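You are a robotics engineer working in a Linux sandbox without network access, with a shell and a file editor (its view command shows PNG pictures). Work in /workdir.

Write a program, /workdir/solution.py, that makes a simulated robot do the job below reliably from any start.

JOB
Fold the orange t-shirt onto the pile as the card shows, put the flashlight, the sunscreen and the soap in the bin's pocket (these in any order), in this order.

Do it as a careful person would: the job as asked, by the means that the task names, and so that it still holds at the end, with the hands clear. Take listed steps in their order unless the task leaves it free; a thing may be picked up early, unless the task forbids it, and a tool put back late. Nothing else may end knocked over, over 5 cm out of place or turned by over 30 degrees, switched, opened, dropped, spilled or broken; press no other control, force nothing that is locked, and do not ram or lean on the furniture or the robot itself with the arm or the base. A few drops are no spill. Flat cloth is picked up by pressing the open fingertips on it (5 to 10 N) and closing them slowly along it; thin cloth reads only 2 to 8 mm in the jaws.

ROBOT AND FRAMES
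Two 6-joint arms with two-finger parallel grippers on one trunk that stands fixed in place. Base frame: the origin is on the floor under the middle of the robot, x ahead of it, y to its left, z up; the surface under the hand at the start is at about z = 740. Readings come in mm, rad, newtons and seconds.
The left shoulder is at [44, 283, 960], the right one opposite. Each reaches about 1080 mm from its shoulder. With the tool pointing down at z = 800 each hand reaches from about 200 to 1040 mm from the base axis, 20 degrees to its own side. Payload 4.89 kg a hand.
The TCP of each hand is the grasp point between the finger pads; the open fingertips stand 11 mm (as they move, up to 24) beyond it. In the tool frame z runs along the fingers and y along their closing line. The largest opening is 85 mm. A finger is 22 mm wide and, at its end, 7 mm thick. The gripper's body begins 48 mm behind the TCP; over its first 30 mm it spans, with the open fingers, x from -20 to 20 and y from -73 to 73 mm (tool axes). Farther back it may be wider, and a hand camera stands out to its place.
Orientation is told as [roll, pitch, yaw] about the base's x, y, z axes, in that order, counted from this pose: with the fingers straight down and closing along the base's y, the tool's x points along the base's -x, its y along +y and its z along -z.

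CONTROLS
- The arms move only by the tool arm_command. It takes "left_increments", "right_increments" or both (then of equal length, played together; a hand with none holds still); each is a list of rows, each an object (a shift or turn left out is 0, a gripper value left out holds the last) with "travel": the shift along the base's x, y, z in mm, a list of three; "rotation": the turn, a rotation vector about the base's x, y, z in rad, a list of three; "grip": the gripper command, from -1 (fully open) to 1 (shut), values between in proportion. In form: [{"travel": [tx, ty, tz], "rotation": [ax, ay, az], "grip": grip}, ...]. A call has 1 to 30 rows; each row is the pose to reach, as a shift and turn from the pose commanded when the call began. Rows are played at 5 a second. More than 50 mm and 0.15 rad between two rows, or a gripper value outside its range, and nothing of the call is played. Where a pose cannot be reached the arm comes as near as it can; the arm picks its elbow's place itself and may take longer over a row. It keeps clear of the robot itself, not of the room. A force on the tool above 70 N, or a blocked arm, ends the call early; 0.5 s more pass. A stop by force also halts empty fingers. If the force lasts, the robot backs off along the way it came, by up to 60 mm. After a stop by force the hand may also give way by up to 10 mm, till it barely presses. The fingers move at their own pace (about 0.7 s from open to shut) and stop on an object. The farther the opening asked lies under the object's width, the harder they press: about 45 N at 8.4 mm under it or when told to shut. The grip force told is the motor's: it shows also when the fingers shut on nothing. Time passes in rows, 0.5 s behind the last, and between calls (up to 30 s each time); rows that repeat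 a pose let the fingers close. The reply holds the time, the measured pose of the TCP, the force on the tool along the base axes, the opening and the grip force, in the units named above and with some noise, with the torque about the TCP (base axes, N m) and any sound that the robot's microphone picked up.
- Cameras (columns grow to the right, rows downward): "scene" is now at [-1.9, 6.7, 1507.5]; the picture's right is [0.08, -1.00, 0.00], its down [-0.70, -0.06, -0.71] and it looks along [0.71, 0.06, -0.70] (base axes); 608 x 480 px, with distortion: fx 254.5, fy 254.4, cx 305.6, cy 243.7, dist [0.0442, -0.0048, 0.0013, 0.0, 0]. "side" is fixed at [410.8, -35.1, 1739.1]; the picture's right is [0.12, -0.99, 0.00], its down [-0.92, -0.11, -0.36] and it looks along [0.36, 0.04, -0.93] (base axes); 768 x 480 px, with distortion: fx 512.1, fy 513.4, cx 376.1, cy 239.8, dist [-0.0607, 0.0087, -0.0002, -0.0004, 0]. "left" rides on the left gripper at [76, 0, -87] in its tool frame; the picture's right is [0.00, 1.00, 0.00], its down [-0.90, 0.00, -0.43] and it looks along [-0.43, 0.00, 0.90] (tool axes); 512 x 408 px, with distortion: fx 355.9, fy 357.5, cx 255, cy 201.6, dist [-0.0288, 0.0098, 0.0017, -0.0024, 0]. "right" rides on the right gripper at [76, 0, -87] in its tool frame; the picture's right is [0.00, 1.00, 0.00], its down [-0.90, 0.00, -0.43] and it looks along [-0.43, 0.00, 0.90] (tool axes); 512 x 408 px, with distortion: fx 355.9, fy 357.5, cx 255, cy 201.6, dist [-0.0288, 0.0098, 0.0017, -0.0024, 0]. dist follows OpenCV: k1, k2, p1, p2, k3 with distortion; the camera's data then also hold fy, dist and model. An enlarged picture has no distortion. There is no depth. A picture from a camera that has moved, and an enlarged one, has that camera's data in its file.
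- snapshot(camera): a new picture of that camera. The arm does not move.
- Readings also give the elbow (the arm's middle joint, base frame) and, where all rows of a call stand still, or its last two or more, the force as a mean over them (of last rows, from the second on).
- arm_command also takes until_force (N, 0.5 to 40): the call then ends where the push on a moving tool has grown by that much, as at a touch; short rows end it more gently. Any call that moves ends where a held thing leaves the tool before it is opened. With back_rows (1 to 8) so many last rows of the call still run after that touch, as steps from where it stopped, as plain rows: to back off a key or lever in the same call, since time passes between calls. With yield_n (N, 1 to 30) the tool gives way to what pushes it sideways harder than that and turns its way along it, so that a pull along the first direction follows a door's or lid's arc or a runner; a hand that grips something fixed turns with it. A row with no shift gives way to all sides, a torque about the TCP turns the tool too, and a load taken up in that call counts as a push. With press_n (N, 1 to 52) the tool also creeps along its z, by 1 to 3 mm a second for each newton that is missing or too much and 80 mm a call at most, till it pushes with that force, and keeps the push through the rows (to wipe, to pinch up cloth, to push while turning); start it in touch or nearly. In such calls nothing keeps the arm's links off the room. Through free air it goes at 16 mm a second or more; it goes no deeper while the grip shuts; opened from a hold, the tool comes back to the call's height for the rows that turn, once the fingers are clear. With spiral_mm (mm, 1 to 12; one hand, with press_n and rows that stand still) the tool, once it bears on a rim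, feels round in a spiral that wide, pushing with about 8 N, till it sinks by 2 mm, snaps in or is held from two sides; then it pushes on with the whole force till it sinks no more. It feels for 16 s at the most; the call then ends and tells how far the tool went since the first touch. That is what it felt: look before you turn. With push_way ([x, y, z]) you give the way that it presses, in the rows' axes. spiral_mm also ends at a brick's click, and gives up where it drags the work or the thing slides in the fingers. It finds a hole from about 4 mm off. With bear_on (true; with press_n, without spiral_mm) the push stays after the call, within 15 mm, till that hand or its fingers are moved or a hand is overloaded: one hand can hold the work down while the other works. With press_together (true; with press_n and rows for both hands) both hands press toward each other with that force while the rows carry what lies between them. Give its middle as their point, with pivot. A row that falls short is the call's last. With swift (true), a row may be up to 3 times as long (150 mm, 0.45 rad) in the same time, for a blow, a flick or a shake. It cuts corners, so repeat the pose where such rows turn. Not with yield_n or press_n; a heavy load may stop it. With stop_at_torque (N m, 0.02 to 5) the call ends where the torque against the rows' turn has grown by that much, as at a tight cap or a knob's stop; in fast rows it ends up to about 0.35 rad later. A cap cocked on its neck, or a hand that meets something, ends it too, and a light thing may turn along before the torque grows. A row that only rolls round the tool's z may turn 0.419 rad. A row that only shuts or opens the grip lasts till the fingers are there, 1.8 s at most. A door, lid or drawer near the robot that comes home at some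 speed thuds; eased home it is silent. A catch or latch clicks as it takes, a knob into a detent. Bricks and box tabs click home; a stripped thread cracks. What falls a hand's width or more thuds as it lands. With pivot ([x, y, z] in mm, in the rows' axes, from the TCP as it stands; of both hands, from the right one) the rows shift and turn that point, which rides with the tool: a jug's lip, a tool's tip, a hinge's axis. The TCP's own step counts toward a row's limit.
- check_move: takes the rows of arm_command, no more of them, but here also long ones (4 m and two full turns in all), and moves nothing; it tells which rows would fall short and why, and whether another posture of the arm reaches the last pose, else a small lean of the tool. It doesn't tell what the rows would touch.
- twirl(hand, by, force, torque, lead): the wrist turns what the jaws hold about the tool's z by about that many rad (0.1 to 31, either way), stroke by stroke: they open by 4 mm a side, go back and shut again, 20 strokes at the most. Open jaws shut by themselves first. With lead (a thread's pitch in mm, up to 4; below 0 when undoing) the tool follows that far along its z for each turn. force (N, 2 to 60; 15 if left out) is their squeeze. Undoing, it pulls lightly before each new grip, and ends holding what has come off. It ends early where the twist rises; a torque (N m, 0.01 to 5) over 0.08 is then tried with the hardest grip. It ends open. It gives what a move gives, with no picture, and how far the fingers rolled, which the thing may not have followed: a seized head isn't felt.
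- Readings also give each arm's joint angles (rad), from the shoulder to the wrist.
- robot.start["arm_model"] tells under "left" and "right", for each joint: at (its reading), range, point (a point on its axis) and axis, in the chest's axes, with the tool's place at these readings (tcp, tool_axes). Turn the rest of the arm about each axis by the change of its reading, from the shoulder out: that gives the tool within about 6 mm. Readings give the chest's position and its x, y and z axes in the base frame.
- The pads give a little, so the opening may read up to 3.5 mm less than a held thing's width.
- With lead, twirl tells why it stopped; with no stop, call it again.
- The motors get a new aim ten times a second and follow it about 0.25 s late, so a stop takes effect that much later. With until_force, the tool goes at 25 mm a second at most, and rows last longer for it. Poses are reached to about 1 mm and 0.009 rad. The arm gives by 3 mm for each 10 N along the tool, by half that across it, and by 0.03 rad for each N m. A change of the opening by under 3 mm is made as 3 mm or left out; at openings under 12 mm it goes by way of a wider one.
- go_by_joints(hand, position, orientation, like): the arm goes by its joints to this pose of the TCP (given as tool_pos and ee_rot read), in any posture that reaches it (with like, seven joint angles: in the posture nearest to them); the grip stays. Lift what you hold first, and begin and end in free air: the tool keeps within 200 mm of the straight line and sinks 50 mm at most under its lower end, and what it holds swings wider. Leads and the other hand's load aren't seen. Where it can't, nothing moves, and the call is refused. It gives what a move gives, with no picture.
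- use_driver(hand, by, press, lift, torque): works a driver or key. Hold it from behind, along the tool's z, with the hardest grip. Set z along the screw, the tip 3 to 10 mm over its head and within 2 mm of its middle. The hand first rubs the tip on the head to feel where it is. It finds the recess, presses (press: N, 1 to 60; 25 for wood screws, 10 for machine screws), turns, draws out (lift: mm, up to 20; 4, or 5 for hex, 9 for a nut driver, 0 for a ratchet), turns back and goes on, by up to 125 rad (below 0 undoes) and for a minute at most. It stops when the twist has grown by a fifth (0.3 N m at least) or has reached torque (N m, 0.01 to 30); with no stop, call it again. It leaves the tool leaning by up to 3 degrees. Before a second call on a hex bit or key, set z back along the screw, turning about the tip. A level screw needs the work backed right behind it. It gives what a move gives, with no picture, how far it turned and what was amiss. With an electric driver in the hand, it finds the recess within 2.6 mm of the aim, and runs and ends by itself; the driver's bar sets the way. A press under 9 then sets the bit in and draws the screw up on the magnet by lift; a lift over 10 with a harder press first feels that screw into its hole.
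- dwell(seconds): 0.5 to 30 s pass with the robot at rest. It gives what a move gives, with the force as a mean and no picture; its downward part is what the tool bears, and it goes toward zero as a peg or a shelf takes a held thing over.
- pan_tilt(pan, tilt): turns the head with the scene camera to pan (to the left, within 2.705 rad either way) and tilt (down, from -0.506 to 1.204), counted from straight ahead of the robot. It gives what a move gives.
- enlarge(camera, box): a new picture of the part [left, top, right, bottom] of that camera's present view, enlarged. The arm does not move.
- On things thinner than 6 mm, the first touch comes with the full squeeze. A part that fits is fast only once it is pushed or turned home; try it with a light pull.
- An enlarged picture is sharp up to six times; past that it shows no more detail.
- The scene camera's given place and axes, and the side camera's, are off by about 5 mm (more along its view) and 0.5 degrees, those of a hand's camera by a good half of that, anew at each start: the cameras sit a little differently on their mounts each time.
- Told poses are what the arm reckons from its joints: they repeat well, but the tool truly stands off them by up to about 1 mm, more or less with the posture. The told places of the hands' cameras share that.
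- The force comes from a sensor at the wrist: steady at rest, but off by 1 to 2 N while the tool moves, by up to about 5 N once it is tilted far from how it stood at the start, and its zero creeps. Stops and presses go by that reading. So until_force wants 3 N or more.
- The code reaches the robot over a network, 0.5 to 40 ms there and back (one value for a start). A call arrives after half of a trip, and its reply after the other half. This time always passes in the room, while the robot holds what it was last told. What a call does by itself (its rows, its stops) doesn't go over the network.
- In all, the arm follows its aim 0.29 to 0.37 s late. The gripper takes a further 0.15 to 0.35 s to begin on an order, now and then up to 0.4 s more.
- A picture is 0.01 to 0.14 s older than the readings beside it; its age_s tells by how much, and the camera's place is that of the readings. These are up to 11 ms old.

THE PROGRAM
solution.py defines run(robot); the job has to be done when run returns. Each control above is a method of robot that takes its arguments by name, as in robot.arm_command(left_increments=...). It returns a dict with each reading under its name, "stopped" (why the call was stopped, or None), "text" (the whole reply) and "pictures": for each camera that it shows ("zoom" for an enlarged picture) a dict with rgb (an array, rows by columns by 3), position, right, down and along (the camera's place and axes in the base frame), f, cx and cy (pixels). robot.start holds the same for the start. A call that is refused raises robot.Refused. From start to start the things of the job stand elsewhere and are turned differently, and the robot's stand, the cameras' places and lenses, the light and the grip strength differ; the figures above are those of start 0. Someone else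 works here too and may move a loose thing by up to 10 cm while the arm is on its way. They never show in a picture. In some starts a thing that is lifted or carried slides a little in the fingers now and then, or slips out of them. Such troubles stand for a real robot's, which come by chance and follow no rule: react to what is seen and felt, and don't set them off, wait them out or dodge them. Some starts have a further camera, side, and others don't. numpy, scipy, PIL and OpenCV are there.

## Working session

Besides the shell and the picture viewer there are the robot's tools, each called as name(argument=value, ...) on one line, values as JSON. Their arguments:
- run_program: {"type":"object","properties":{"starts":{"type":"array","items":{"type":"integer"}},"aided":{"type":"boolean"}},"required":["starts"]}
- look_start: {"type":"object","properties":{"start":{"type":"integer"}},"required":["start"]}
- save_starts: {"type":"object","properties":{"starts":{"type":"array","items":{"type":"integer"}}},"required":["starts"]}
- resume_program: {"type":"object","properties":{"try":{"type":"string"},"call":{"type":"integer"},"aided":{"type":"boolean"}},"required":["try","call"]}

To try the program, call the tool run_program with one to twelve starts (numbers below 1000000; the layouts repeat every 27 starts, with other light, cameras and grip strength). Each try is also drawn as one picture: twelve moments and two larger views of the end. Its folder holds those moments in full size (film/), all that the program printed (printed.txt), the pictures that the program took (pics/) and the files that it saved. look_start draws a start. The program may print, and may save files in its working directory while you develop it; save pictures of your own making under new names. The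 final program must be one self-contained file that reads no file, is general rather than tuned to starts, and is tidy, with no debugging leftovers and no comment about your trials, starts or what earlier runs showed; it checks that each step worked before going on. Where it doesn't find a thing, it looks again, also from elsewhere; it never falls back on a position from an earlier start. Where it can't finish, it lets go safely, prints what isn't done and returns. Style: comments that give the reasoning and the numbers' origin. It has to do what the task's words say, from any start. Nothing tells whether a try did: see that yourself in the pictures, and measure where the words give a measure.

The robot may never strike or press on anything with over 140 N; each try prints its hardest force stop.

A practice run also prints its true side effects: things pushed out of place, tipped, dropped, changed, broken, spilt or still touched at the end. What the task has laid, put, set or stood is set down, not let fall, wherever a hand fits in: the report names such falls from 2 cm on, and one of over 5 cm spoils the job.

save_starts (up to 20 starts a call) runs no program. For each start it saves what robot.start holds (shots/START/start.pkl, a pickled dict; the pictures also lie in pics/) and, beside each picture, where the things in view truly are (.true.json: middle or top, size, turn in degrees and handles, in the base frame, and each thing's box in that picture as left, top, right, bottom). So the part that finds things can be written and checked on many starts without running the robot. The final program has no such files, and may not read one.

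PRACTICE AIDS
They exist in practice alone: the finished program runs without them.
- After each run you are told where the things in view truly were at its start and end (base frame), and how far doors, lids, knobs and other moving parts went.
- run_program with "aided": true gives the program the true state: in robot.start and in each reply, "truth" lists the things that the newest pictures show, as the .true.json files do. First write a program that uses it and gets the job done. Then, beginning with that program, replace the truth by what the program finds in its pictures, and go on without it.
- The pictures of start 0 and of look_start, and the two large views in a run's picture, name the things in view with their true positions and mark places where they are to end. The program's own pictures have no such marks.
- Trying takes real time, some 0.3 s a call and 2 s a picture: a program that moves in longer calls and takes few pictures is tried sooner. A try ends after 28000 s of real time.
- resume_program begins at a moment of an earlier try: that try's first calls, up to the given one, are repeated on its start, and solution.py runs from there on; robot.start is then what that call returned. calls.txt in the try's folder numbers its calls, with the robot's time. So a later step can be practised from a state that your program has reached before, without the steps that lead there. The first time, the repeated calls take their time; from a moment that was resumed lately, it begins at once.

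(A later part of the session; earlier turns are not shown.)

View /workdir/view/side0.png

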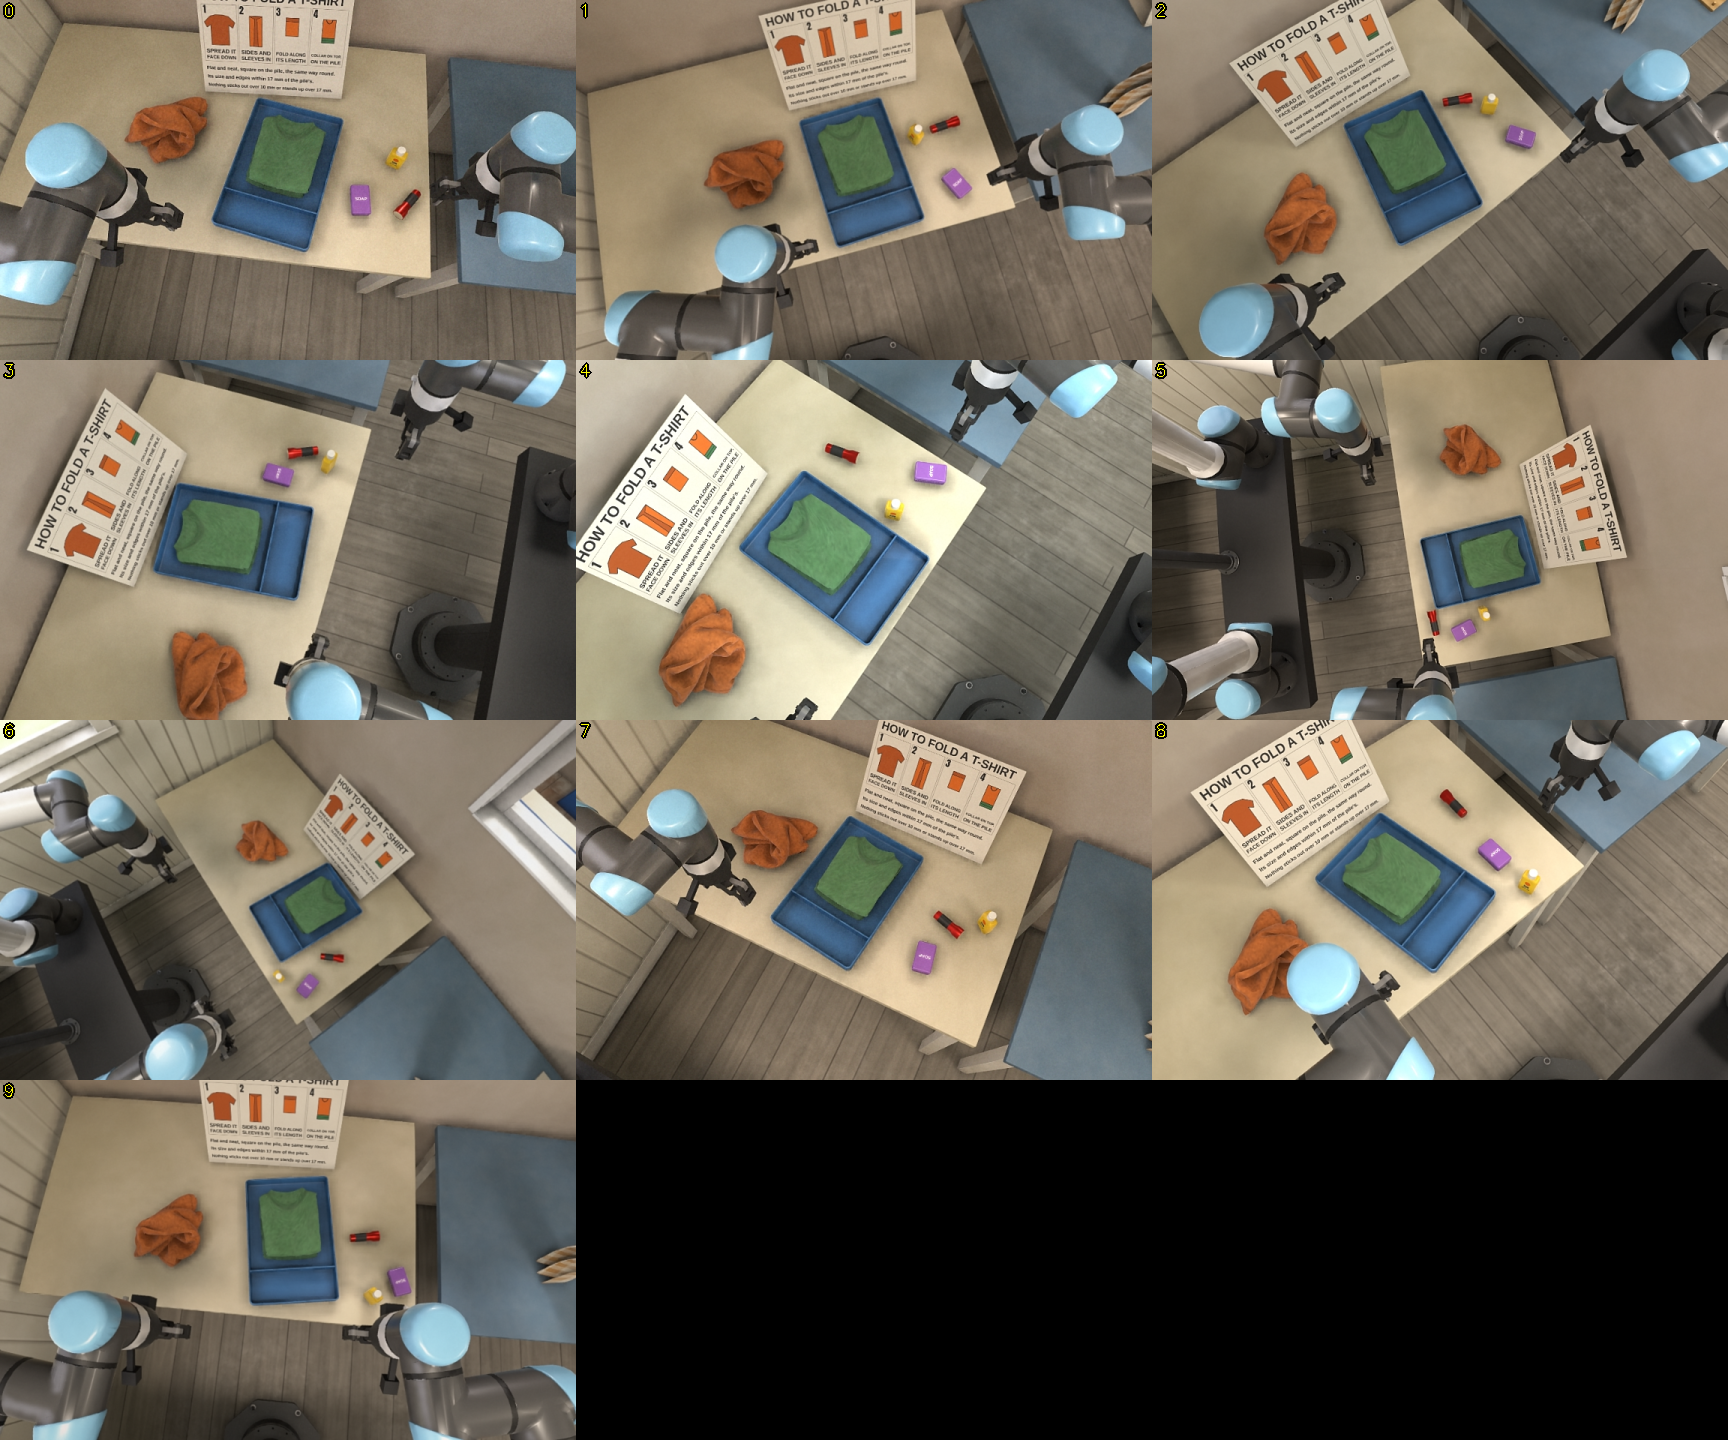

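View /workdir/view/side10.png

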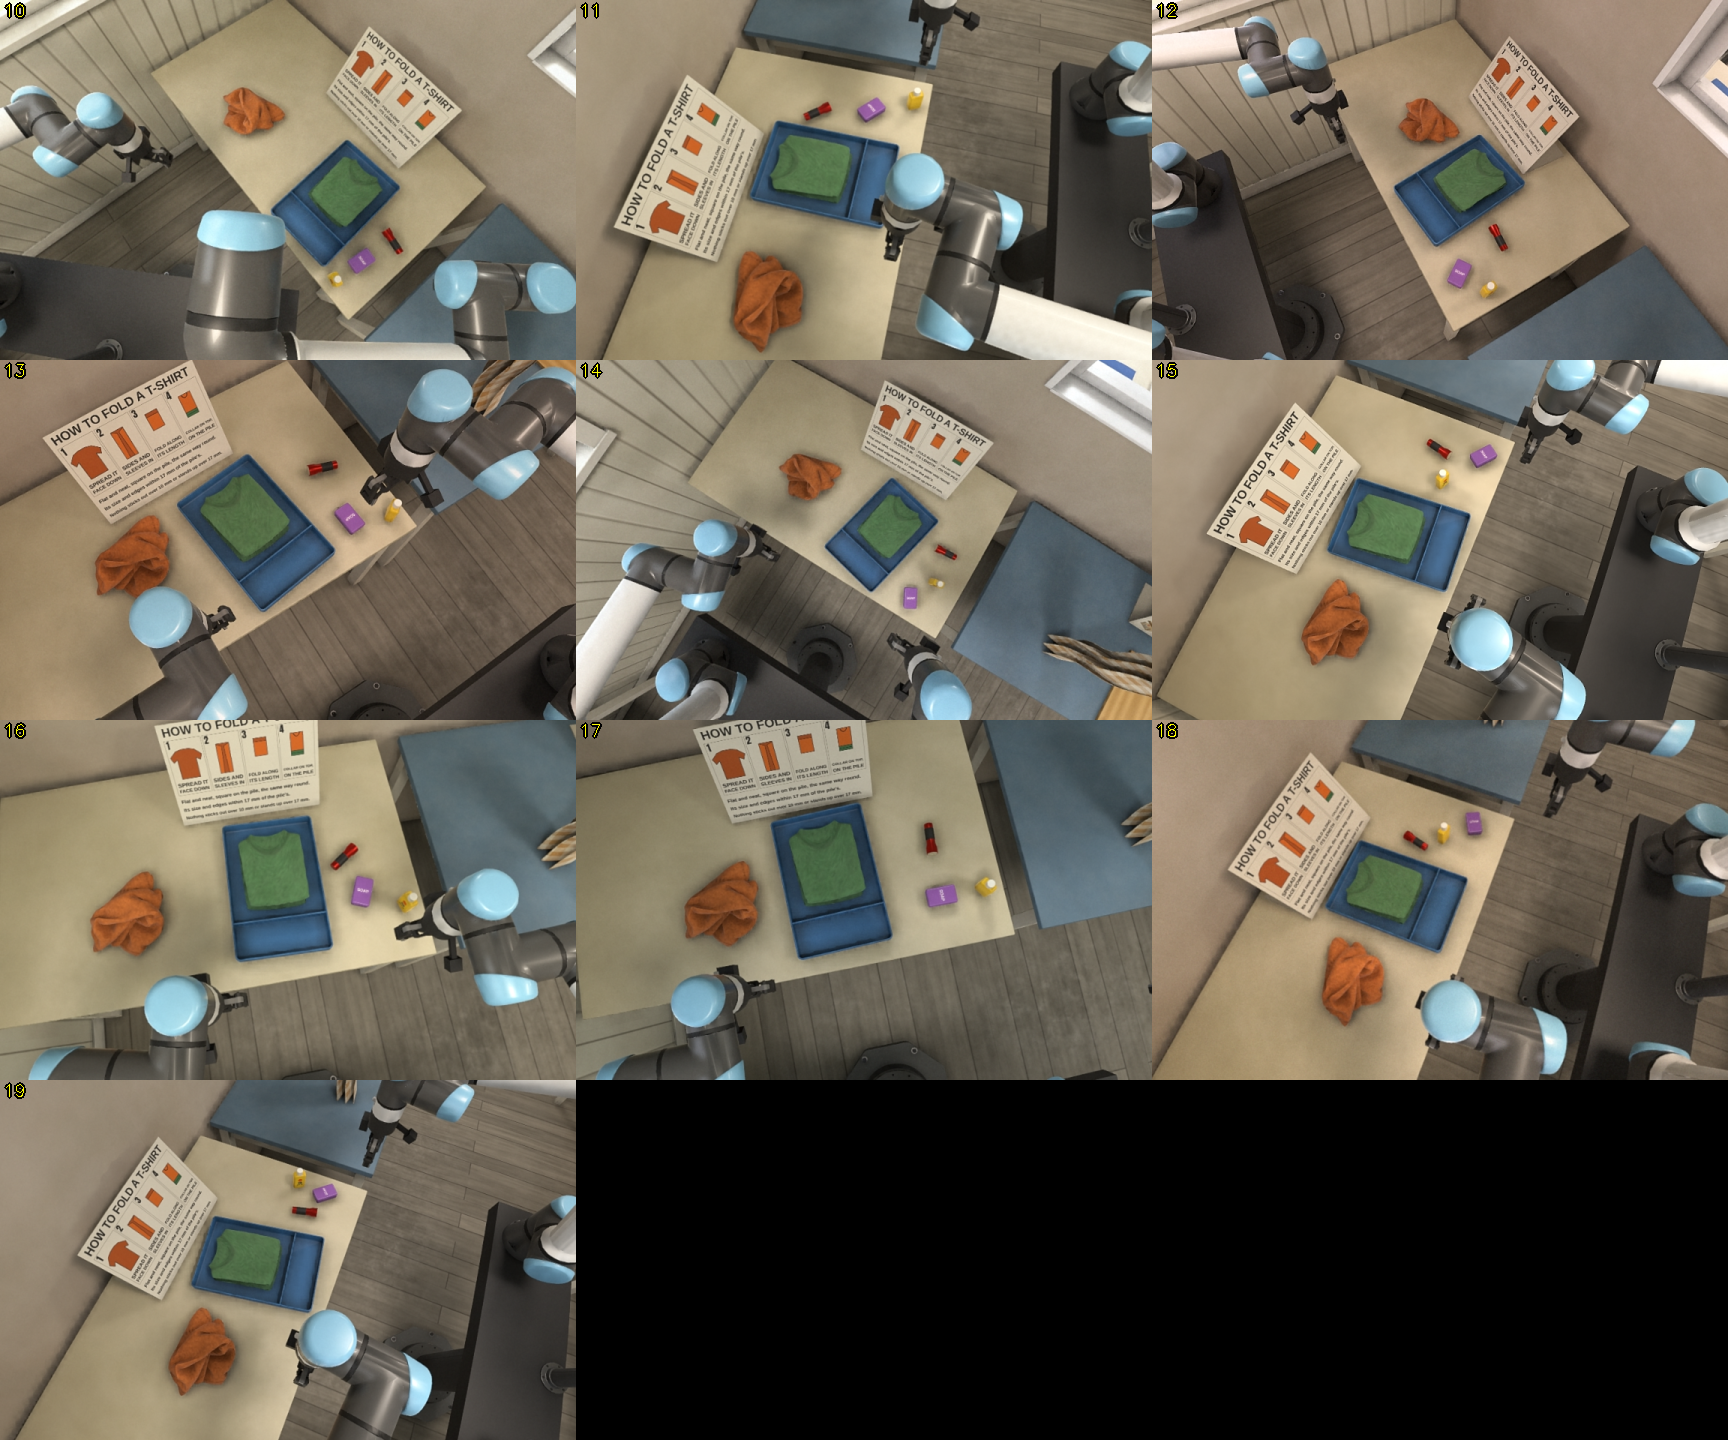

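View /workdir/view/side20.png

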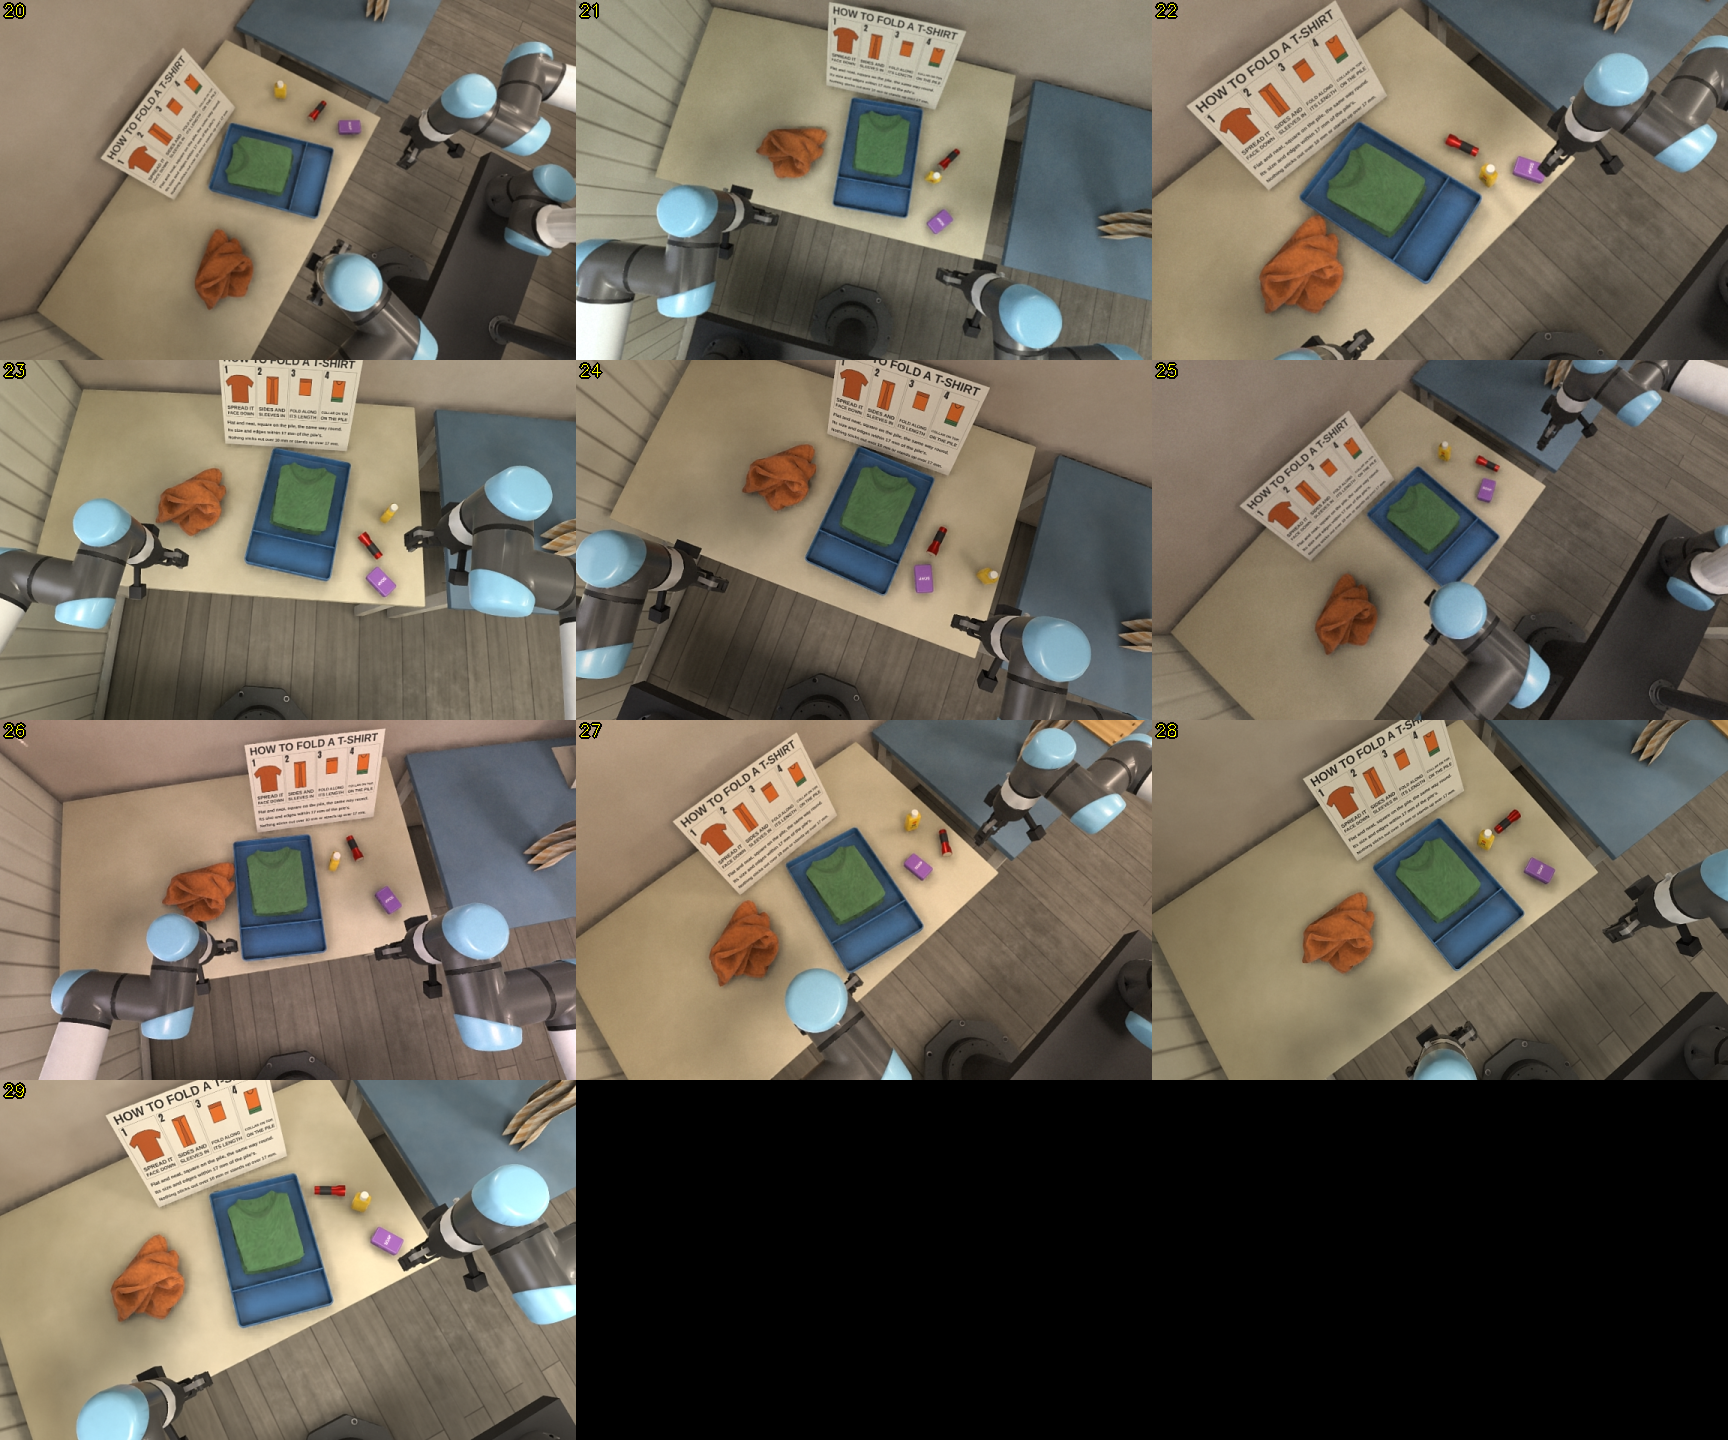

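```bash
cd /workdir; python3 -c "
import json,pickle,numpy as np
np.set_printoptions(suppress=True,linewidth=200)
for i in range(30):
    T={}
    for c in ['scene','side','left','right']:
        for t in json.load(open(f'shots/{i}/pics/000_{c}.true.json'))['things']: T[t['name']]=t
    s=T['orange t-shirt']; c=np.array(s['centre'])
    print(i,s['centre'],s['top_z'],s['lies_open'],'own',(np.array(s['own_corners'])-c)[:,:2].astype(int).tolist(),np.array(s['own_corners'])[:,2],'neck',(np.array(s['neck'])-c)[:2], 'pocket',T['bin\'s pocket']['top'],T['bin\'s pocket']['size'],T['bin\'s pocket']['yaw'])
print()
for i in range(30):
    T={}
    for c in ['scene','side','left','right']:
        for t in json.load(open(f'shots/{i}/pics/000_{c}.true.json'))['things']: T[t['name']]=t
    s=pickle.load(open(f'shots/{i}/start.pkl','rb'))
    print(i,[(T[n]['centre'],T[n]['size'],T[n]['yaw'],T[n]['tilt']) for n in ['flashlight','sunscreen','soap']],set(T)-{'flashlight','sunscreen','soap','orange t-shirt','bin\'s pocket'})
print()
for i in range(30):
    s=pickle.load(open(f'shots/{i}/start.pkl','rb'))
    p=s['pictures']
    print(i,s['left_tool_pos'],s['right_tool_pos'],s['chest position'],s['head pan, tilt'],p['scene']['position'],[(p[c]['rgb'].shape[:2],p[c]['f']) for c in p])
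"
```

```text
0 [921.0, 360.0, 766.0] 813.0 0.24 own [[18, -4], [-22, 49], [-48, 83], [74, -65]] [741. 741. 745. 741.] neck [-13. 115.] pocket [674.0, 46.0, 744.0] [94.0, 252.0] 170.0
1 [932.0, 203.0, 766.0] 813.0 0.23 own [[15, -11], [-3, 53], [-15, 93], [45, -88]] [741. 741. 745. 741.] neck [ 29. 111.] pocket [701.0, -131.0, 744.0] [94.0, 252.0] -177.0
2 [939.0, 279.0, 766.0] 813.0 0.24 own [[18, -2], [-27, 47], [-56, 77], [79, -58]] [741. 741. 745. 741.] neck [-25. 113.] pocket [724.0, -33.0, 744.0] [94.0, 252.0] 168.0
3 [866.0, 328.0, 766.0] 813.0 0.24 own [[19, -3], [-26, 46], [-54, 77], [80, -59]] [741. 741. 745. 741.] neck [-23. 112.] pocket [758.0, -52.0, 744.0] [94.0, 252.0] -174.0
4 [914.0, 257.0, 766.0] 813.0 0.24 own [[17, -8], [-12, 52], [-31, 90], [60, -78]] [741. 741. 745. 741.] neck [  9. 115.] pocket [646.0, -109.0, 744.0] [94.0, 252.0] 179.0
5 [874.0, 290.0, 766.0] 813.0 0.24 own [[19, -1], [-31, 44], [-63, 72], [85, -50]] [741. 741. 745. 741.] neck [-35. 110.] pocket [691.0, -151.0, 744.0] [94.0, 252.0] -176.0
6 [927.0, 268.0, 766.0] 813.0 0.24 own [[16, -10], [-8, 52], [-24, 92], [53, -84]] [741. 741. 745. 741.] neck [ 18. 113.] pocket [760.0, -98.0, 744.0] [94.0, 252.0] 176.0
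7 [930.0, 312.0, 766.0] 813.0 0.24 own [[17, -8], [-12, 52], [-31, 90], [60, -78]] [741. 741. 745. 741.] neck [  8. 115.] pocket [725.0, 51.0, 744.0] [94.0, 252.0] 172.0
8 [885.0, 403.0, 766.0] 813.0 0.24 own [[19, -1], [-30, 44], [-62, 73], [84, -51]] [741. 741. 745. 741.] neck [-33. 110.] pocket [679.0, -4.0, 744.0] [94.0, 252.0] -167.0
9 [812.0, 377.0, 766.0] 813.0 0.24 own [[19, 2], [-36, 40], [-71, 63], [91, -39]] [741. 741. 745. 741.] neck [-48. 105.] pocket [670.0, -20.0, 744.0] [94.0, 252.0] -171.0
10 [806.0, -307.0, 766.0] 813.0 0.24 own [[8, -17], [24, 48], [34, 89], [-4, -99]] [741. 741. 745. 741.] neck [80. 82.] pocket [367.0, -562.0, 744.0] [94.0, 252.0] 140.0
11 [913.0, 392.0, 766.0] 813.0 0.24 own [[18, -8], [-13, 52], [-32, 89], [62, -77]] [741. 741. 745. 741.] neck [  7. 115.] pocket [692.0, 6.0, 744.0] [94.0, 252.0] -180.0
12 [916.0, 324.0, 766.0] 813.0 0.24 own [[17, -8], [-12, 52], [-30, 90], [59, -79]] [741. 741. 745. 741.] neck [ 10. 115.] pocket [733.0, -6.0, 744.0] [94.0, 252.0] -173.0
13 [912.0, 389.0, 766.0] 813.0 0.24 own [[17, -7], [-14, 52], [-35, 89], [63, -76]] [741. 741. 745. 741.] neck [  4. 115.] pocket [662.0, 42.0, 744.0] [94.0, 252.0] -172.0
14 [872.0, 489.0, 766.0] 813.0 0.24 own [[18, -7], [-15, 52], [-36, 88], [64, -75]] [741. 741. 745. 741.] neck [  3. 115.] pocket [672.0, 139.0, 744.0] [94.0, 252.0] 167.0
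15 [869.0, 306.0, 766.0] 813.0 0.24 own [[14, -12], [3, 54], [-4, 95], [35, -92]] [741. 741. 745. 741.] neck [ 41. 108.] pocket [657.0, -41.0, 744.0] [94.0, 252.0] -175.0
16 [826.0, 431.0, 766.0] 813.0 0.24 own [[18, 0], [-33, 42], [-66, 68], [87, -46]] [741. 741. 745. 741.] neck [-41. 108.] pocket [690.0, 19.0, 744.0] [94.0, 252.0] 178.0
17 [813.0, 389.0, 766.0] 813.0 0.24 own [[19, -3], [-27, 46], [-57, 76], [81, -57]] [741. 741. 745. 741.] neck [-26. 112.] pocket [675.0, 78.0, 744.0] [94.0, 252.0] -178.0
18 [871.0, 336.0, 766.0] 813.0 0.24 own [[18, -6], [-19, 50], [-43, 85], [70, -70]] [741. 741. 745. 741.] neck [ -6. 115.] pocket [696.0, 36.0, 744.0] [94.0, 252.0] -179.0
19 [935.0, 311.0, 766.0] 813.0 0.24 own [[15, -11], [0, 54], [-11, 94], [42, -89]] [741. 741. 745. 741.] neck [ 33. 110.] pocket [738.0, -46.0, 744.0] [94.0, 252.0] -170.0
20 [802.0, 281.0, 766.0] 813.0 0.24 own [[17, -8], [-12, 52], [-32, 90], [61, -78]] [741. 741. 745. 741.] neck [  8. 115.] pocket [687.0, -140.0, 744.0] [94.0, 252.0] -165.0
21 [795.0, 401.0, 766.0] 813.0 0.24 own [[18, -7], [-15, 51], [-37, 87], [66, -75]] [741. 741. 745. 741.] neck [  1. 114.] pocket [694.0, 84.0, 744.0] [94.0, 252.0] -176.0
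22 [855.0, 321.0, 766.0] 813.0 0.24 own [[17, -9], [-9, 52], [-25, 91], [55, -82]] [741. 741. 745. 741.] neck [ 16. 114.] pocket [690.0, 14.0, 744.0] [94.0, 252.0] -167.0
23 [862.0, 242.0, 766.0] 813.0 0.24 own [[19, -1], [-31, 44], [-63, 72], [85, -50]] [741. 741. 745. 741.] neck [-35. 110.] pocket [698.0, -78.0, 744.0] [94.0, 252.0] 171.0
24 [898.0, 396.0, 766.0] 813.0 0.24 own [[19, 1], [-35, 40], [-70, 63], [91, -39]] [741. 741. 745. 741.] neck [-48. 104.] pocket [711.0, 93.0, 744.0] [94.0, 252.0] 176.0
25 [850.0, 407.0, 766.0] 813.0 0.24 own [[17, -7], [-14, 52], [-35, 89], [63, -76]] [741. 741. 745. 741.] neck [  4. 115.] pocket [661.0, 11.0, 744.0] [94.0, 252.0] 174.0
26 [910.0, 193.0, 766.0] 813.0 0.24 own [[16, -10], [-8, 52], [-24, 92], [53, -84]] [741. 741. 745. 741.] neck [ 18. 113.] pocket [704.0, -44.0, 744.0] [94.0, 252.0] 177.0
27 [921.0, 360.0, 766.0] 813.0 0.24 own [[18, -4], [-22, 49], [-48, 83], [74, -65]] [741. 741. 745. 741.] neck [-13. 115.] pocket [674.0, 46.0, 744.0] [94.0, 252.0] 170.0
28 [932.0, 203.0, 766.0] 813.0 0.23 own [[15, -11], [-3, 53], [-15, 93], [45, -88]] [741. 741. 745. 741.] neck [ 29. 111.] pocket [701.0, -131.0, 744.0] [94.0, 252.0] -177.0
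29 [939.0, 279.0, 766.0] 813.0 0.24 own [[18, -2], [-27, 47], [-56, 77], [79, -58]] [741. 741. 745. 741.] neck [-25. 113.] pocket [724.0, -33.0, 744.0] [94.0, 252.0] 168.0

0 [([763.0, -334.0, 755.0], [33.0, 33.0, 90.0], -36.0, 93), ([883.0, -295.0, 787.0], [44.0, 26.0, 94.0], -111.0, 0), ([758.0, -204.0, 754.0], [52.0, 84.0, 28.0], -84.0, 0)] set()
1 [([922.0, -415.0, 755.0], [33.0, 33.0, 90.0], 94.0, 93), ([907.0, -311.0, 787.0], [44.0, 26.0, 94.0], -160.0, 0), ([736.0, -391.0, 754.0], [52.0, 84.0, 28.0], -66.0, 0)] {'camp bin', 'folded green t-shirt'}
2 [([948.0, -303.0, 755.0], [33.0, 33.0, 90.0], 61.0, 93), ([867.0, -358.0, 787.0], [44.0, 26.0, 94.0], 44.0, 0), ([736.0, -376.0, 754.0], [52.0, 84.0, 28.0], -57.0, 0)] set()
3 [([803.0, -352.0, 755.0], [33.0, 33.0, 90.0], -154.0, 93), ([719.0, -332.0, 787.0], [44.0, 26.0, 94.0], 68.0, 0), ([850.0, -259.0, 754.0], [52.0, 84.0, 28.0], 90.0, 0)] set()
4 [([942.0, -351.0, 755.0], [33.0, 33.0, 90.0], 13.0, 93), ([734.0, -287.0, 787.0], [44.0, 26.0, 94.0], -159.0, 0), ([717.0, -439.0, 754.0], [52.0, 84.0, 28.0], 118.0, 0)] set()
5 [([634.0, -335.0, 755.0], [33.0, 33.0, 90.0], -159.0, 93), ([819.0, -326.0, 787.0], [44.0, 26.0, 94.0], 97.0, 0), ([738.0, -379.0, 754.0], [52.0, 84.0, 28.0], 107.0, 0)] set()
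6 [([882.0, -323.0, 755.0], [33.0, 33.0, 90.0], 139.0, 93), ([668.0, -264.0, 787.0], [44.0, 26.0, 94.0], -83.0, 0), ([739.0, -356.0, 754.0], [52.0, 84.0, 28.0], -75.0, 0)] set()
7 [([897.0, -264.0, 755.0], [33.0, 33.0, 90.0], 71.0, 93), ([938.0, -358.0, 787.0], [44.0, 26.0, 94.0], -134.0, 0), ([778.0, -239.0, 754.0], [52.0, 84.0, 28.0], 99.0, 0)] set()
8 [([946.0, -243.0, 755.0], [33.0, 33.0, 90.0], -180.0, 93), ([626.0, -225.0, 787.0], [44.0, 26.0, 94.0], -163.0, 0), ([750.0, -221.0, 754.0], [52.0, 84.0, 28.0], 92.0, 0)] set()
9 [([846.0, -229.0, 755.0], [33.0, 33.0, 90.0], 100.0, 93), ([658.0, -257.0, 787.0], [44.0, 26.0, 94.0], 42.0, 0), ([713.0, -342.0, 754.0], [52.0, 84.0, 28.0], 109.0, 0)] set()
10 [([354.0, -862.0, 755.0], [33.0, 33.0, 90.0], -144.0, 93), ([208.0, -665.0, 787.0], [44.0, 26.0, 94.0], -150.0, 0), ([277.0, -755.0, 754.0], [52.0, 84.0, 28.0], -141.0, 0)] set()
11 [([925.0, -194.0, 755.0], [33.0, 33.0, 90.0], 39.0, 93), ([623.0, -294.0, 787.0], [44.0, 26.0, 94.0], 28.0, 0), ([755.0, -241.0, 754.0], [52.0, 84.0, 28.0], -42.0, 0)] {'camp bin', 'folded green t-shirt'}
12 [([901.0, -216.0, 755.0], [33.0, 33.0, 90.0], -95.0, 93), ([773.0, -347.0, 787.0], [44.0, 26.0, 94.0], 1.0, 0), ([723.0, -258.0, 754.0], [52.0, 84.0, 28.0], -55.0, 0)] set()
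13 [([872.0, -213.0, 755.0], [33.0, 33.0, 90.0], -107.0, 93), ([642.0, -298.0, 787.0], [44.0, 26.0, 94.0], -52.0, 0), ([693.0, -187.0, 754.0], [52.0, 84.0, 28.0], 94.0, 0)] {'camp bin'}
14 [([890.0, -156.0, 755.0], [33.0, 33.0, 90.0], -85.0, 93), ([761.0, -177.0, 787.0], [44.0, 26.0, 94.0], -80.0, 0), ([659.0, -124.0, 754.0], [52.0, 84.0, 28.0], -62.0, 0)] set()
15 [([808.0, -358.0, 755.0], [33.0, 33.0, 90.0], -15.0, 93), ([749.0, -247.0, 787.0], [44.0, 26.0, 94.0], -113.0, 0), ([656.0, -393.0, 754.0], [52.0, 84.0, 28.0], 142.0, 0)] set()
16 [([892.0, -199.0, 755.0], [33.0, 33.0, 90.0], 125.0, 93), ([722.0, -340.0, 787.0], [44.0, 26.0, 94.0], -163.0, 0), ([779.0, -228.0, 754.0], [52.0, 84.0, 28.0], -113.0, 0)] {'camp bin'}
17 [([887.0, -221.0, 755.0], [33.0, 33.0, 90.0], -5.0, 93), ([715.0, -335.0, 787.0], [44.0, 26.0, 94.0], 34.0, 0), ([718.0, -214.0, 754.0], [52.0, 84.0, 28.0], 179.0, 0)] {'camp bin', 'folded green t-shirt'}
18 [([867.0, -168.0, 755.0], [33.0, 33.0, 90.0], 167.0, 93), ([783.0, -218.0, 787.0], [44.0, 26.0, 94.0], 75.0, 0), ([703.0, -312.0, 754.0], [52.0, 84.0, 28.0], -153.0, 0)] set()
19 [([812.0, -265.0, 755.0], [33.0, 33.0, 90.0], 13.0, 93), ([875.0, -370.0, 787.0], [44.0, 26.0, 94.0], -147.0, 0), ([769.0, -365.0, 754.0], [52.0, 84.0, 28.0], -48.0, 0)] {'camp bin'}
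20 [([798.0, -392.0, 755.0], [33.0, 33.0, 90.0], -97.0, 93), ([958.0, -384.0, 787.0], [44.0, 26.0, 94.0], 20.0, 0), ([661.0, -392.0, 754.0], [52.0, 84.0, 28.0], 121.0, 0)] set()
21 [([897.0, -155.0, 755.0], [33.0, 33.0, 90.0], -33.0, 93), ([812.0, -107.0, 787.0], [44.0, 26.0, 94.0], -101.0, 0), ([669.0, -168.0, 754.0], [52.0, 84.0, 28.0], 52.0, 0)] set()
22 [([812.0, -195.0, 755.0], [33.0, 33.0, 90.0], -160.0, 93), ([699.0, -174.0, 787.0], [44.0, 26.0, 94.0], 176.0, 0), ([636.0, -275.0, 754.0], [52.0, 84.0, 28.0], 116.0, 0)] set()
23 [([748.0, -328.0, 755.0], [33.0, 33.0, 90.0], -140.0, 93), ([851.0, -381.0, 787.0], [44.0, 26.0, 94.0], 146.0, 0), ([636.0, -358.0, 754.0], [52.0, 84.0, 28.0], 136.0, 0)] set()
24 [([865.0, -131.0, 755.0], [33.0, 33.0, 90.0], -8.0, 93), ([810.0, -299.0, 787.0], [44.0, 26.0, 94.0], 63.0, 0), ([741.0, -127.0, 754.0], [52.0, 84.0, 28.0], 113.0, 0)] set()
25 [([797.0, -329.0, 755.0], [33.0, 33.0, 90.0], -170.0, 93), ([948.0, -256.0, 787.0], [44.0, 26.0, 94.0], -168.0, 0), ([738.0, -237.0, 754.0], [52.0, 84.0, 28.0], -160.0, 0)] {'camp bin'}
26 [([979.0, -338.0, 755.0], [33.0, 33.0, 90.0], 10.0, 93), ([934.0, -254.0, 787.0], [44.0, 26.0, 94.0], 160.0, 0), ([780.0, -409.0, 754.0], [52.0, 84.0, 28.0], 114.0, 0)] {'camp bin', 'folded green t-shirt'}
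27 [([763.0, -334.0, 755.0], [33.0, 33.0, 90.0], -36.0, 93), ([883.0, -295.0, 787.0], [44.0, 26.0, 94.0], -111.0, 0), ([758.0, -204.0, 754.0], [52.0, 84.0, 28.0], -84.0, 0)] {'camp bin', 'folded green t-shirt'}
28 [([922.0, -415.0, 755.0], [33.0, 33.0, 90.0], 94.0, 93), ([907.0, -311.0, 787.0], [44.0, 26.0, 94.0], -160.0, 0), ([736.0, -391.0, 754.0], [52.0, 84.0, 28.0], -66.0, 0)] set()
29 [([948.0, -303.0, 755.0], [33.0, 33.0, 90.0], 61.0, 93), ([867.0, -358.0, 787.0], [44.0, 26.0, 94.0], 44.0, 0), ([736.0, -376.0, 754.0], [52.0, 84.0, 28.0], -57.0, 0)] set()

0 [557.5, 225.9, 1088.9] [686.8, -362.4, 1013.7] [0.2, -0.1, 960.1] [0.08, 0.775] [  -1.9    6.7 1507.5] [((480, 608), 254.5), ((408, 512), 355.9), ((408, 512), 355.9), ((480, 768), 512.1)]
1 [644.5, 96.0, 1011.7] [684.2, -430.2, 1018.3] [-0.0, 0.0, 959.9] [-0.068, 0.747] [  -0.6   -5.9 1509.8] [((480, 608), 291.9), ((408, 512), 355.9), ((408, 512), 355.9), ((480, 768), 463.3)]
2 [677.0, 285.6, 1071.4] [595.4, -335.1, 1050.1] [0.0, 0.1, 960.0] [-0.021, 0.66] [   3.2   -1.8 1517.5] [((480, 608), 295.8), ((408, 512), 355.9), ((408, 512), 355.9), ((480, 768), 482.6)]
3 [642.8, 229.2, 1091.5] [574.8, -291.6, 1071.5] [0.1, -0.1, 959.8] [0.07, 0.728] [   0.3    6.  1511.5] [((480, 608), 272.5), ((408, 512), 355.9), ((408, 512), 355.9), ((480, 768), 513.9)]
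4 [621.7, 229.0, 1061.6] [680.7, -429.3, 1070.6] [-0.1, -0.0, 960.2] [-0.089, 0.775] [  -2.    -7.6 1507.5] [((480, 608), 235.7), ((408, 512), 355.9), ((408, 512), 355.9), ((480, 768), 574.5)]
5 [531.5, 177.5, 1032.3] [627.1, -378.2, 1088.3] [0.2, 0.2, 960.1] [-0.024, 0.778] [  -1.3   -2.1 1506.7] [((480, 608), 252.1), ((408, 512), 355.9), ((408, 512), 355.9), ((480, 768), 368.9)]
6 [561.2, 195.4, 1065.9] [487.3, -277.1, 1098.4] [-0.1, -0.0, 960.1] [0.127, 0.597] [   4.7   11.7 1523.2] [((480, 608), 261.4), ((408, 512), 355.9), ((408, 512), 355.9), ((480, 768), 334.7)]
7 [623.0, 182.0, 1101.3] [386.6, -620.8, 1074.6] [-0.0, -0.1, 960.0] [0.084, 0.744] [  -0.5    7.2 1510.1] [((480, 608), 272.3), ((408, 512), 355.9), ((408, 512), 355.9), ((480, 768), 600.0)]
8 [576.0, 287.2, 1031.8] [672.5, -295.7, 1036.3] [-0.0, -0.1, 960.0] [0.262, 0.63] [   1.2   23.5 1520. ] [((480, 608), 279.9), ((408, 512), 355.9), ((408, 512), 355.9), ((480, 768), 558.8)]
9 [502.4, 248.2, 1090.1] [529.1, -185.5, 1088.6] [0.1, 0.1, 960.0] [0.021, 0.794] [  -2.7    1.8 1505.8] [((480, 608), 223.7), ((408, 512), 355.9), ((408, 512), 355.9), ((480, 768), 463.6)]
10 [465.5, -88.8, 997.6] [207.6, -914.8, 1044.0] [0.1, 0.0, 959.9] [-0.794, 0.78] [ -27.   -59.9 1507. ] [((480, 608), 229.2), ((408, 512), 355.9), ((408, 512), 355.9), ((480, 768), 405.5)]
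11 [618.1, 202.9, 1036.1] [630.0, -238.2, 1089.0] [0.1, 0.0, 959.9] [0.124, 0.782] [  -2.7   10.3 1506.8] [((480, 608), 268.1), ((408, 512), 355.9), ((408, 512), 355.9), ((480, 768), 489.2)]
12 [560.2, 213.8, 1073.5] [404.5, -617.6, 1089.3] [-0.1, -0.1, 959.8] [0.045, 0.649] [   3.6    4.1 1518.4] [((480, 608), 295.3), ((408, 512), 355.9), ((408, 512), 355.9), ((480, 768), 484.3)]
13 [572.6, 298.1, 1035.2] [618.8, -165.5, 1100.8] [0.0, 0.0, 960.0] [0.051, 0.789] [  -2.5    4.3 1506.2] [((480, 608), 285.3), ((408, 512), 355.9), ((408, 512), 355.9), ((480, 768), 529.0)]
14 [553.5, 405.4, 1002.0] [548.8, -110.7, 1103.7] [0.0, -0.0, 960.1] [0.171, 0.766] [  -2.5   14.4 1508.1] [((480, 608), 245.3), ((408, 512), 355.9), ((408, 512), 355.9), ((480, 768), 345.3)]
15 [534.4, 169.2, 1077.7] [540.5, -337.1, 1005.7] [-0.1, 0.2, 960.1] [-0.04, 0.616] [   4.8   -3.6 1521.4] [((480, 608), 314.1), ((408, 512), 355.9), ((408, 512), 355.9), ((480, 768), 438.7)]
16 [527.9, 187.7, 1018.8] [603.4, -271.9, 1002.0] [0.0, 0.1, 959.9] [0.199, 0.613] [   3.1   17.9 1521.7] [((480, 608), 283.3), ((408, 512), 355.9), ((408, 512), 355.9), ((480, 768), 517.7)]
17 [565.1, 302.7, 1003.7] [394.2, -606.6, 1027.9] [-0.0, -0.0, 960.0] [0.18, 0.703] [   0.1   15.7 1513.6] [((480, 608), 297.2), ((408, 512), 355.9), ((408, 512), 355.9), ((480, 768), 574.4)]
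18 [576.8, 322.8, 1039.8] [507.1, -239.3, 1086.8] [-0.0, 0.0, 959.9] [0.042, 0.763] [  -1.2    3.7 1508.5] [((480, 608), 236.1), ((408, 512), 355.9), ((408, 512), 355.9), ((480, 768), 428.8)]
19 [641.2, 218.1, 1026.0] [666.7, -380.1, 1013.9] [-0.0, 0.0, 960.1] [-0.005, 0.756] [  -0.8   -0.5 1509. ] [((480, 608), 277.5), ((408, 512), 355.9), ((408, 512), 355.9), ((480, 768), 410.5)]
20 [548.5, 120.7, 1097.2] [497.0, -259.1, 1070.4] [-0.0, 0.0, 960.0] [-0.077, 0.635] [   3.8   -6.8 1519.5] [((480, 608), 307.5), ((408, 512), 355.9), ((408, 512), 355.9), ((480, 768), 401.2)]
21 [564.2, 359.5, 1100.1] [538.2, -156.0, 1102.5] [-0.0, 0.1, 960.0] [0.143, 0.771] [  -2.3   12.  1507.7] [((480, 608), 271.9), ((408, 512), 355.9), ((408, 512), 355.9), ((480, 768), 395.1)]
22 [597.3, 346.4, 998.7] [585.5, -225.8, 1027.4] [-0.0, -0.1, 959.9] [0.038, 0.695] [   1.8    3.4 1514.3] [((480, 608), 310.5), ((408, 512), 355.9), ((408, 512), 355.9), ((480, 768), 557.1)]
23 [599.7, 220.4, 1013.6] [652.5, -372.4, 1097.1] [0.1, -0.0, 959.9] [-0.051, 0.784] [  -2.2   -4.3 1506.7] [((480, 608), 270.0), ((408, 512), 355.9), ((408, 512), 355.9), ((480, 768), 457.0)]
24 [542.1, 356.1, 1080.3] [636.0, -225.6, 1073.6] [-0.0, 0.1, 960.1] [0.195, 0.539] [   5.3   18.1 1528.5] [((480, 608), 229.7), ((408, 512), 355.9), ((408, 512), 355.9), ((480, 768), 459.2)]
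25 [589.6, 219.8, 1074.1] [656.6, -363.7, 1021.0] [0.0, 0.0, 959.9] [0.098, 0.778] [  -2.3    8.2 1507. ] [((480, 608), 279.6), ((408, 512), 355.9), ((408, 512), 355.9), ((480, 768), 403.2)]
26 [672.3, 142.5, 997.2] [599.1, -289.9, 1081.6] [-0.0, 0.2, 960.1] [0.108, 0.691] [   1.4    9.5 1514.6] [((480, 608), 266.9), ((408, 512), 355.9), ((408, 512), 355.9), ((480, 768), 431.0)]
27 [594.0, 264.3, 1040.0] [650.2, -294.0, 1018.0] [0.1, -0.1, 959.9] [0.031, 0.614] [   4.8    2.8 1521.5] [((480, 608), 252.1), ((408, 512), 355.9), ((408, 512), 355.9), ((480, 768), 449.5)]
28 [545.4, 128.1, 1030.6] [528.0, -309.9, 1095.6] [-0.1, -0.2, 959.9] [-0.005, 0.703] [   1.5   -0.5 1513.6] [((480, 608), 313.7), ((408, 512), 355.9), ((408, 512), 355.9), ((480, 768), 456.2)]
29 [612.1, 237.5, 1057.3] [633.3, -301.0, 1095.4] [0.2, 0.1, 960.0] [0.002, 0.749] [  -0.4    0.2 1509.6] [((480, 608), 289.0), ((408, 512), 355.9), ((408, 512), 355.9), ((480, 768), 497.0)]
```

```bash
cd /workdir; python3 -c "
import cv2
im=cv2.imread('shots/22/pics/000_side.png')
M=cv2.getRotationMatrix2D((180,120),-32,4); M[:,2]+=(600-180,480-120)
cv2.imwrite('view/card.png',cv2.warpAffine(im,M,(1200,1000),flags=cv2.INTER_CUBIC))
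"
```

```text
(no output)
```

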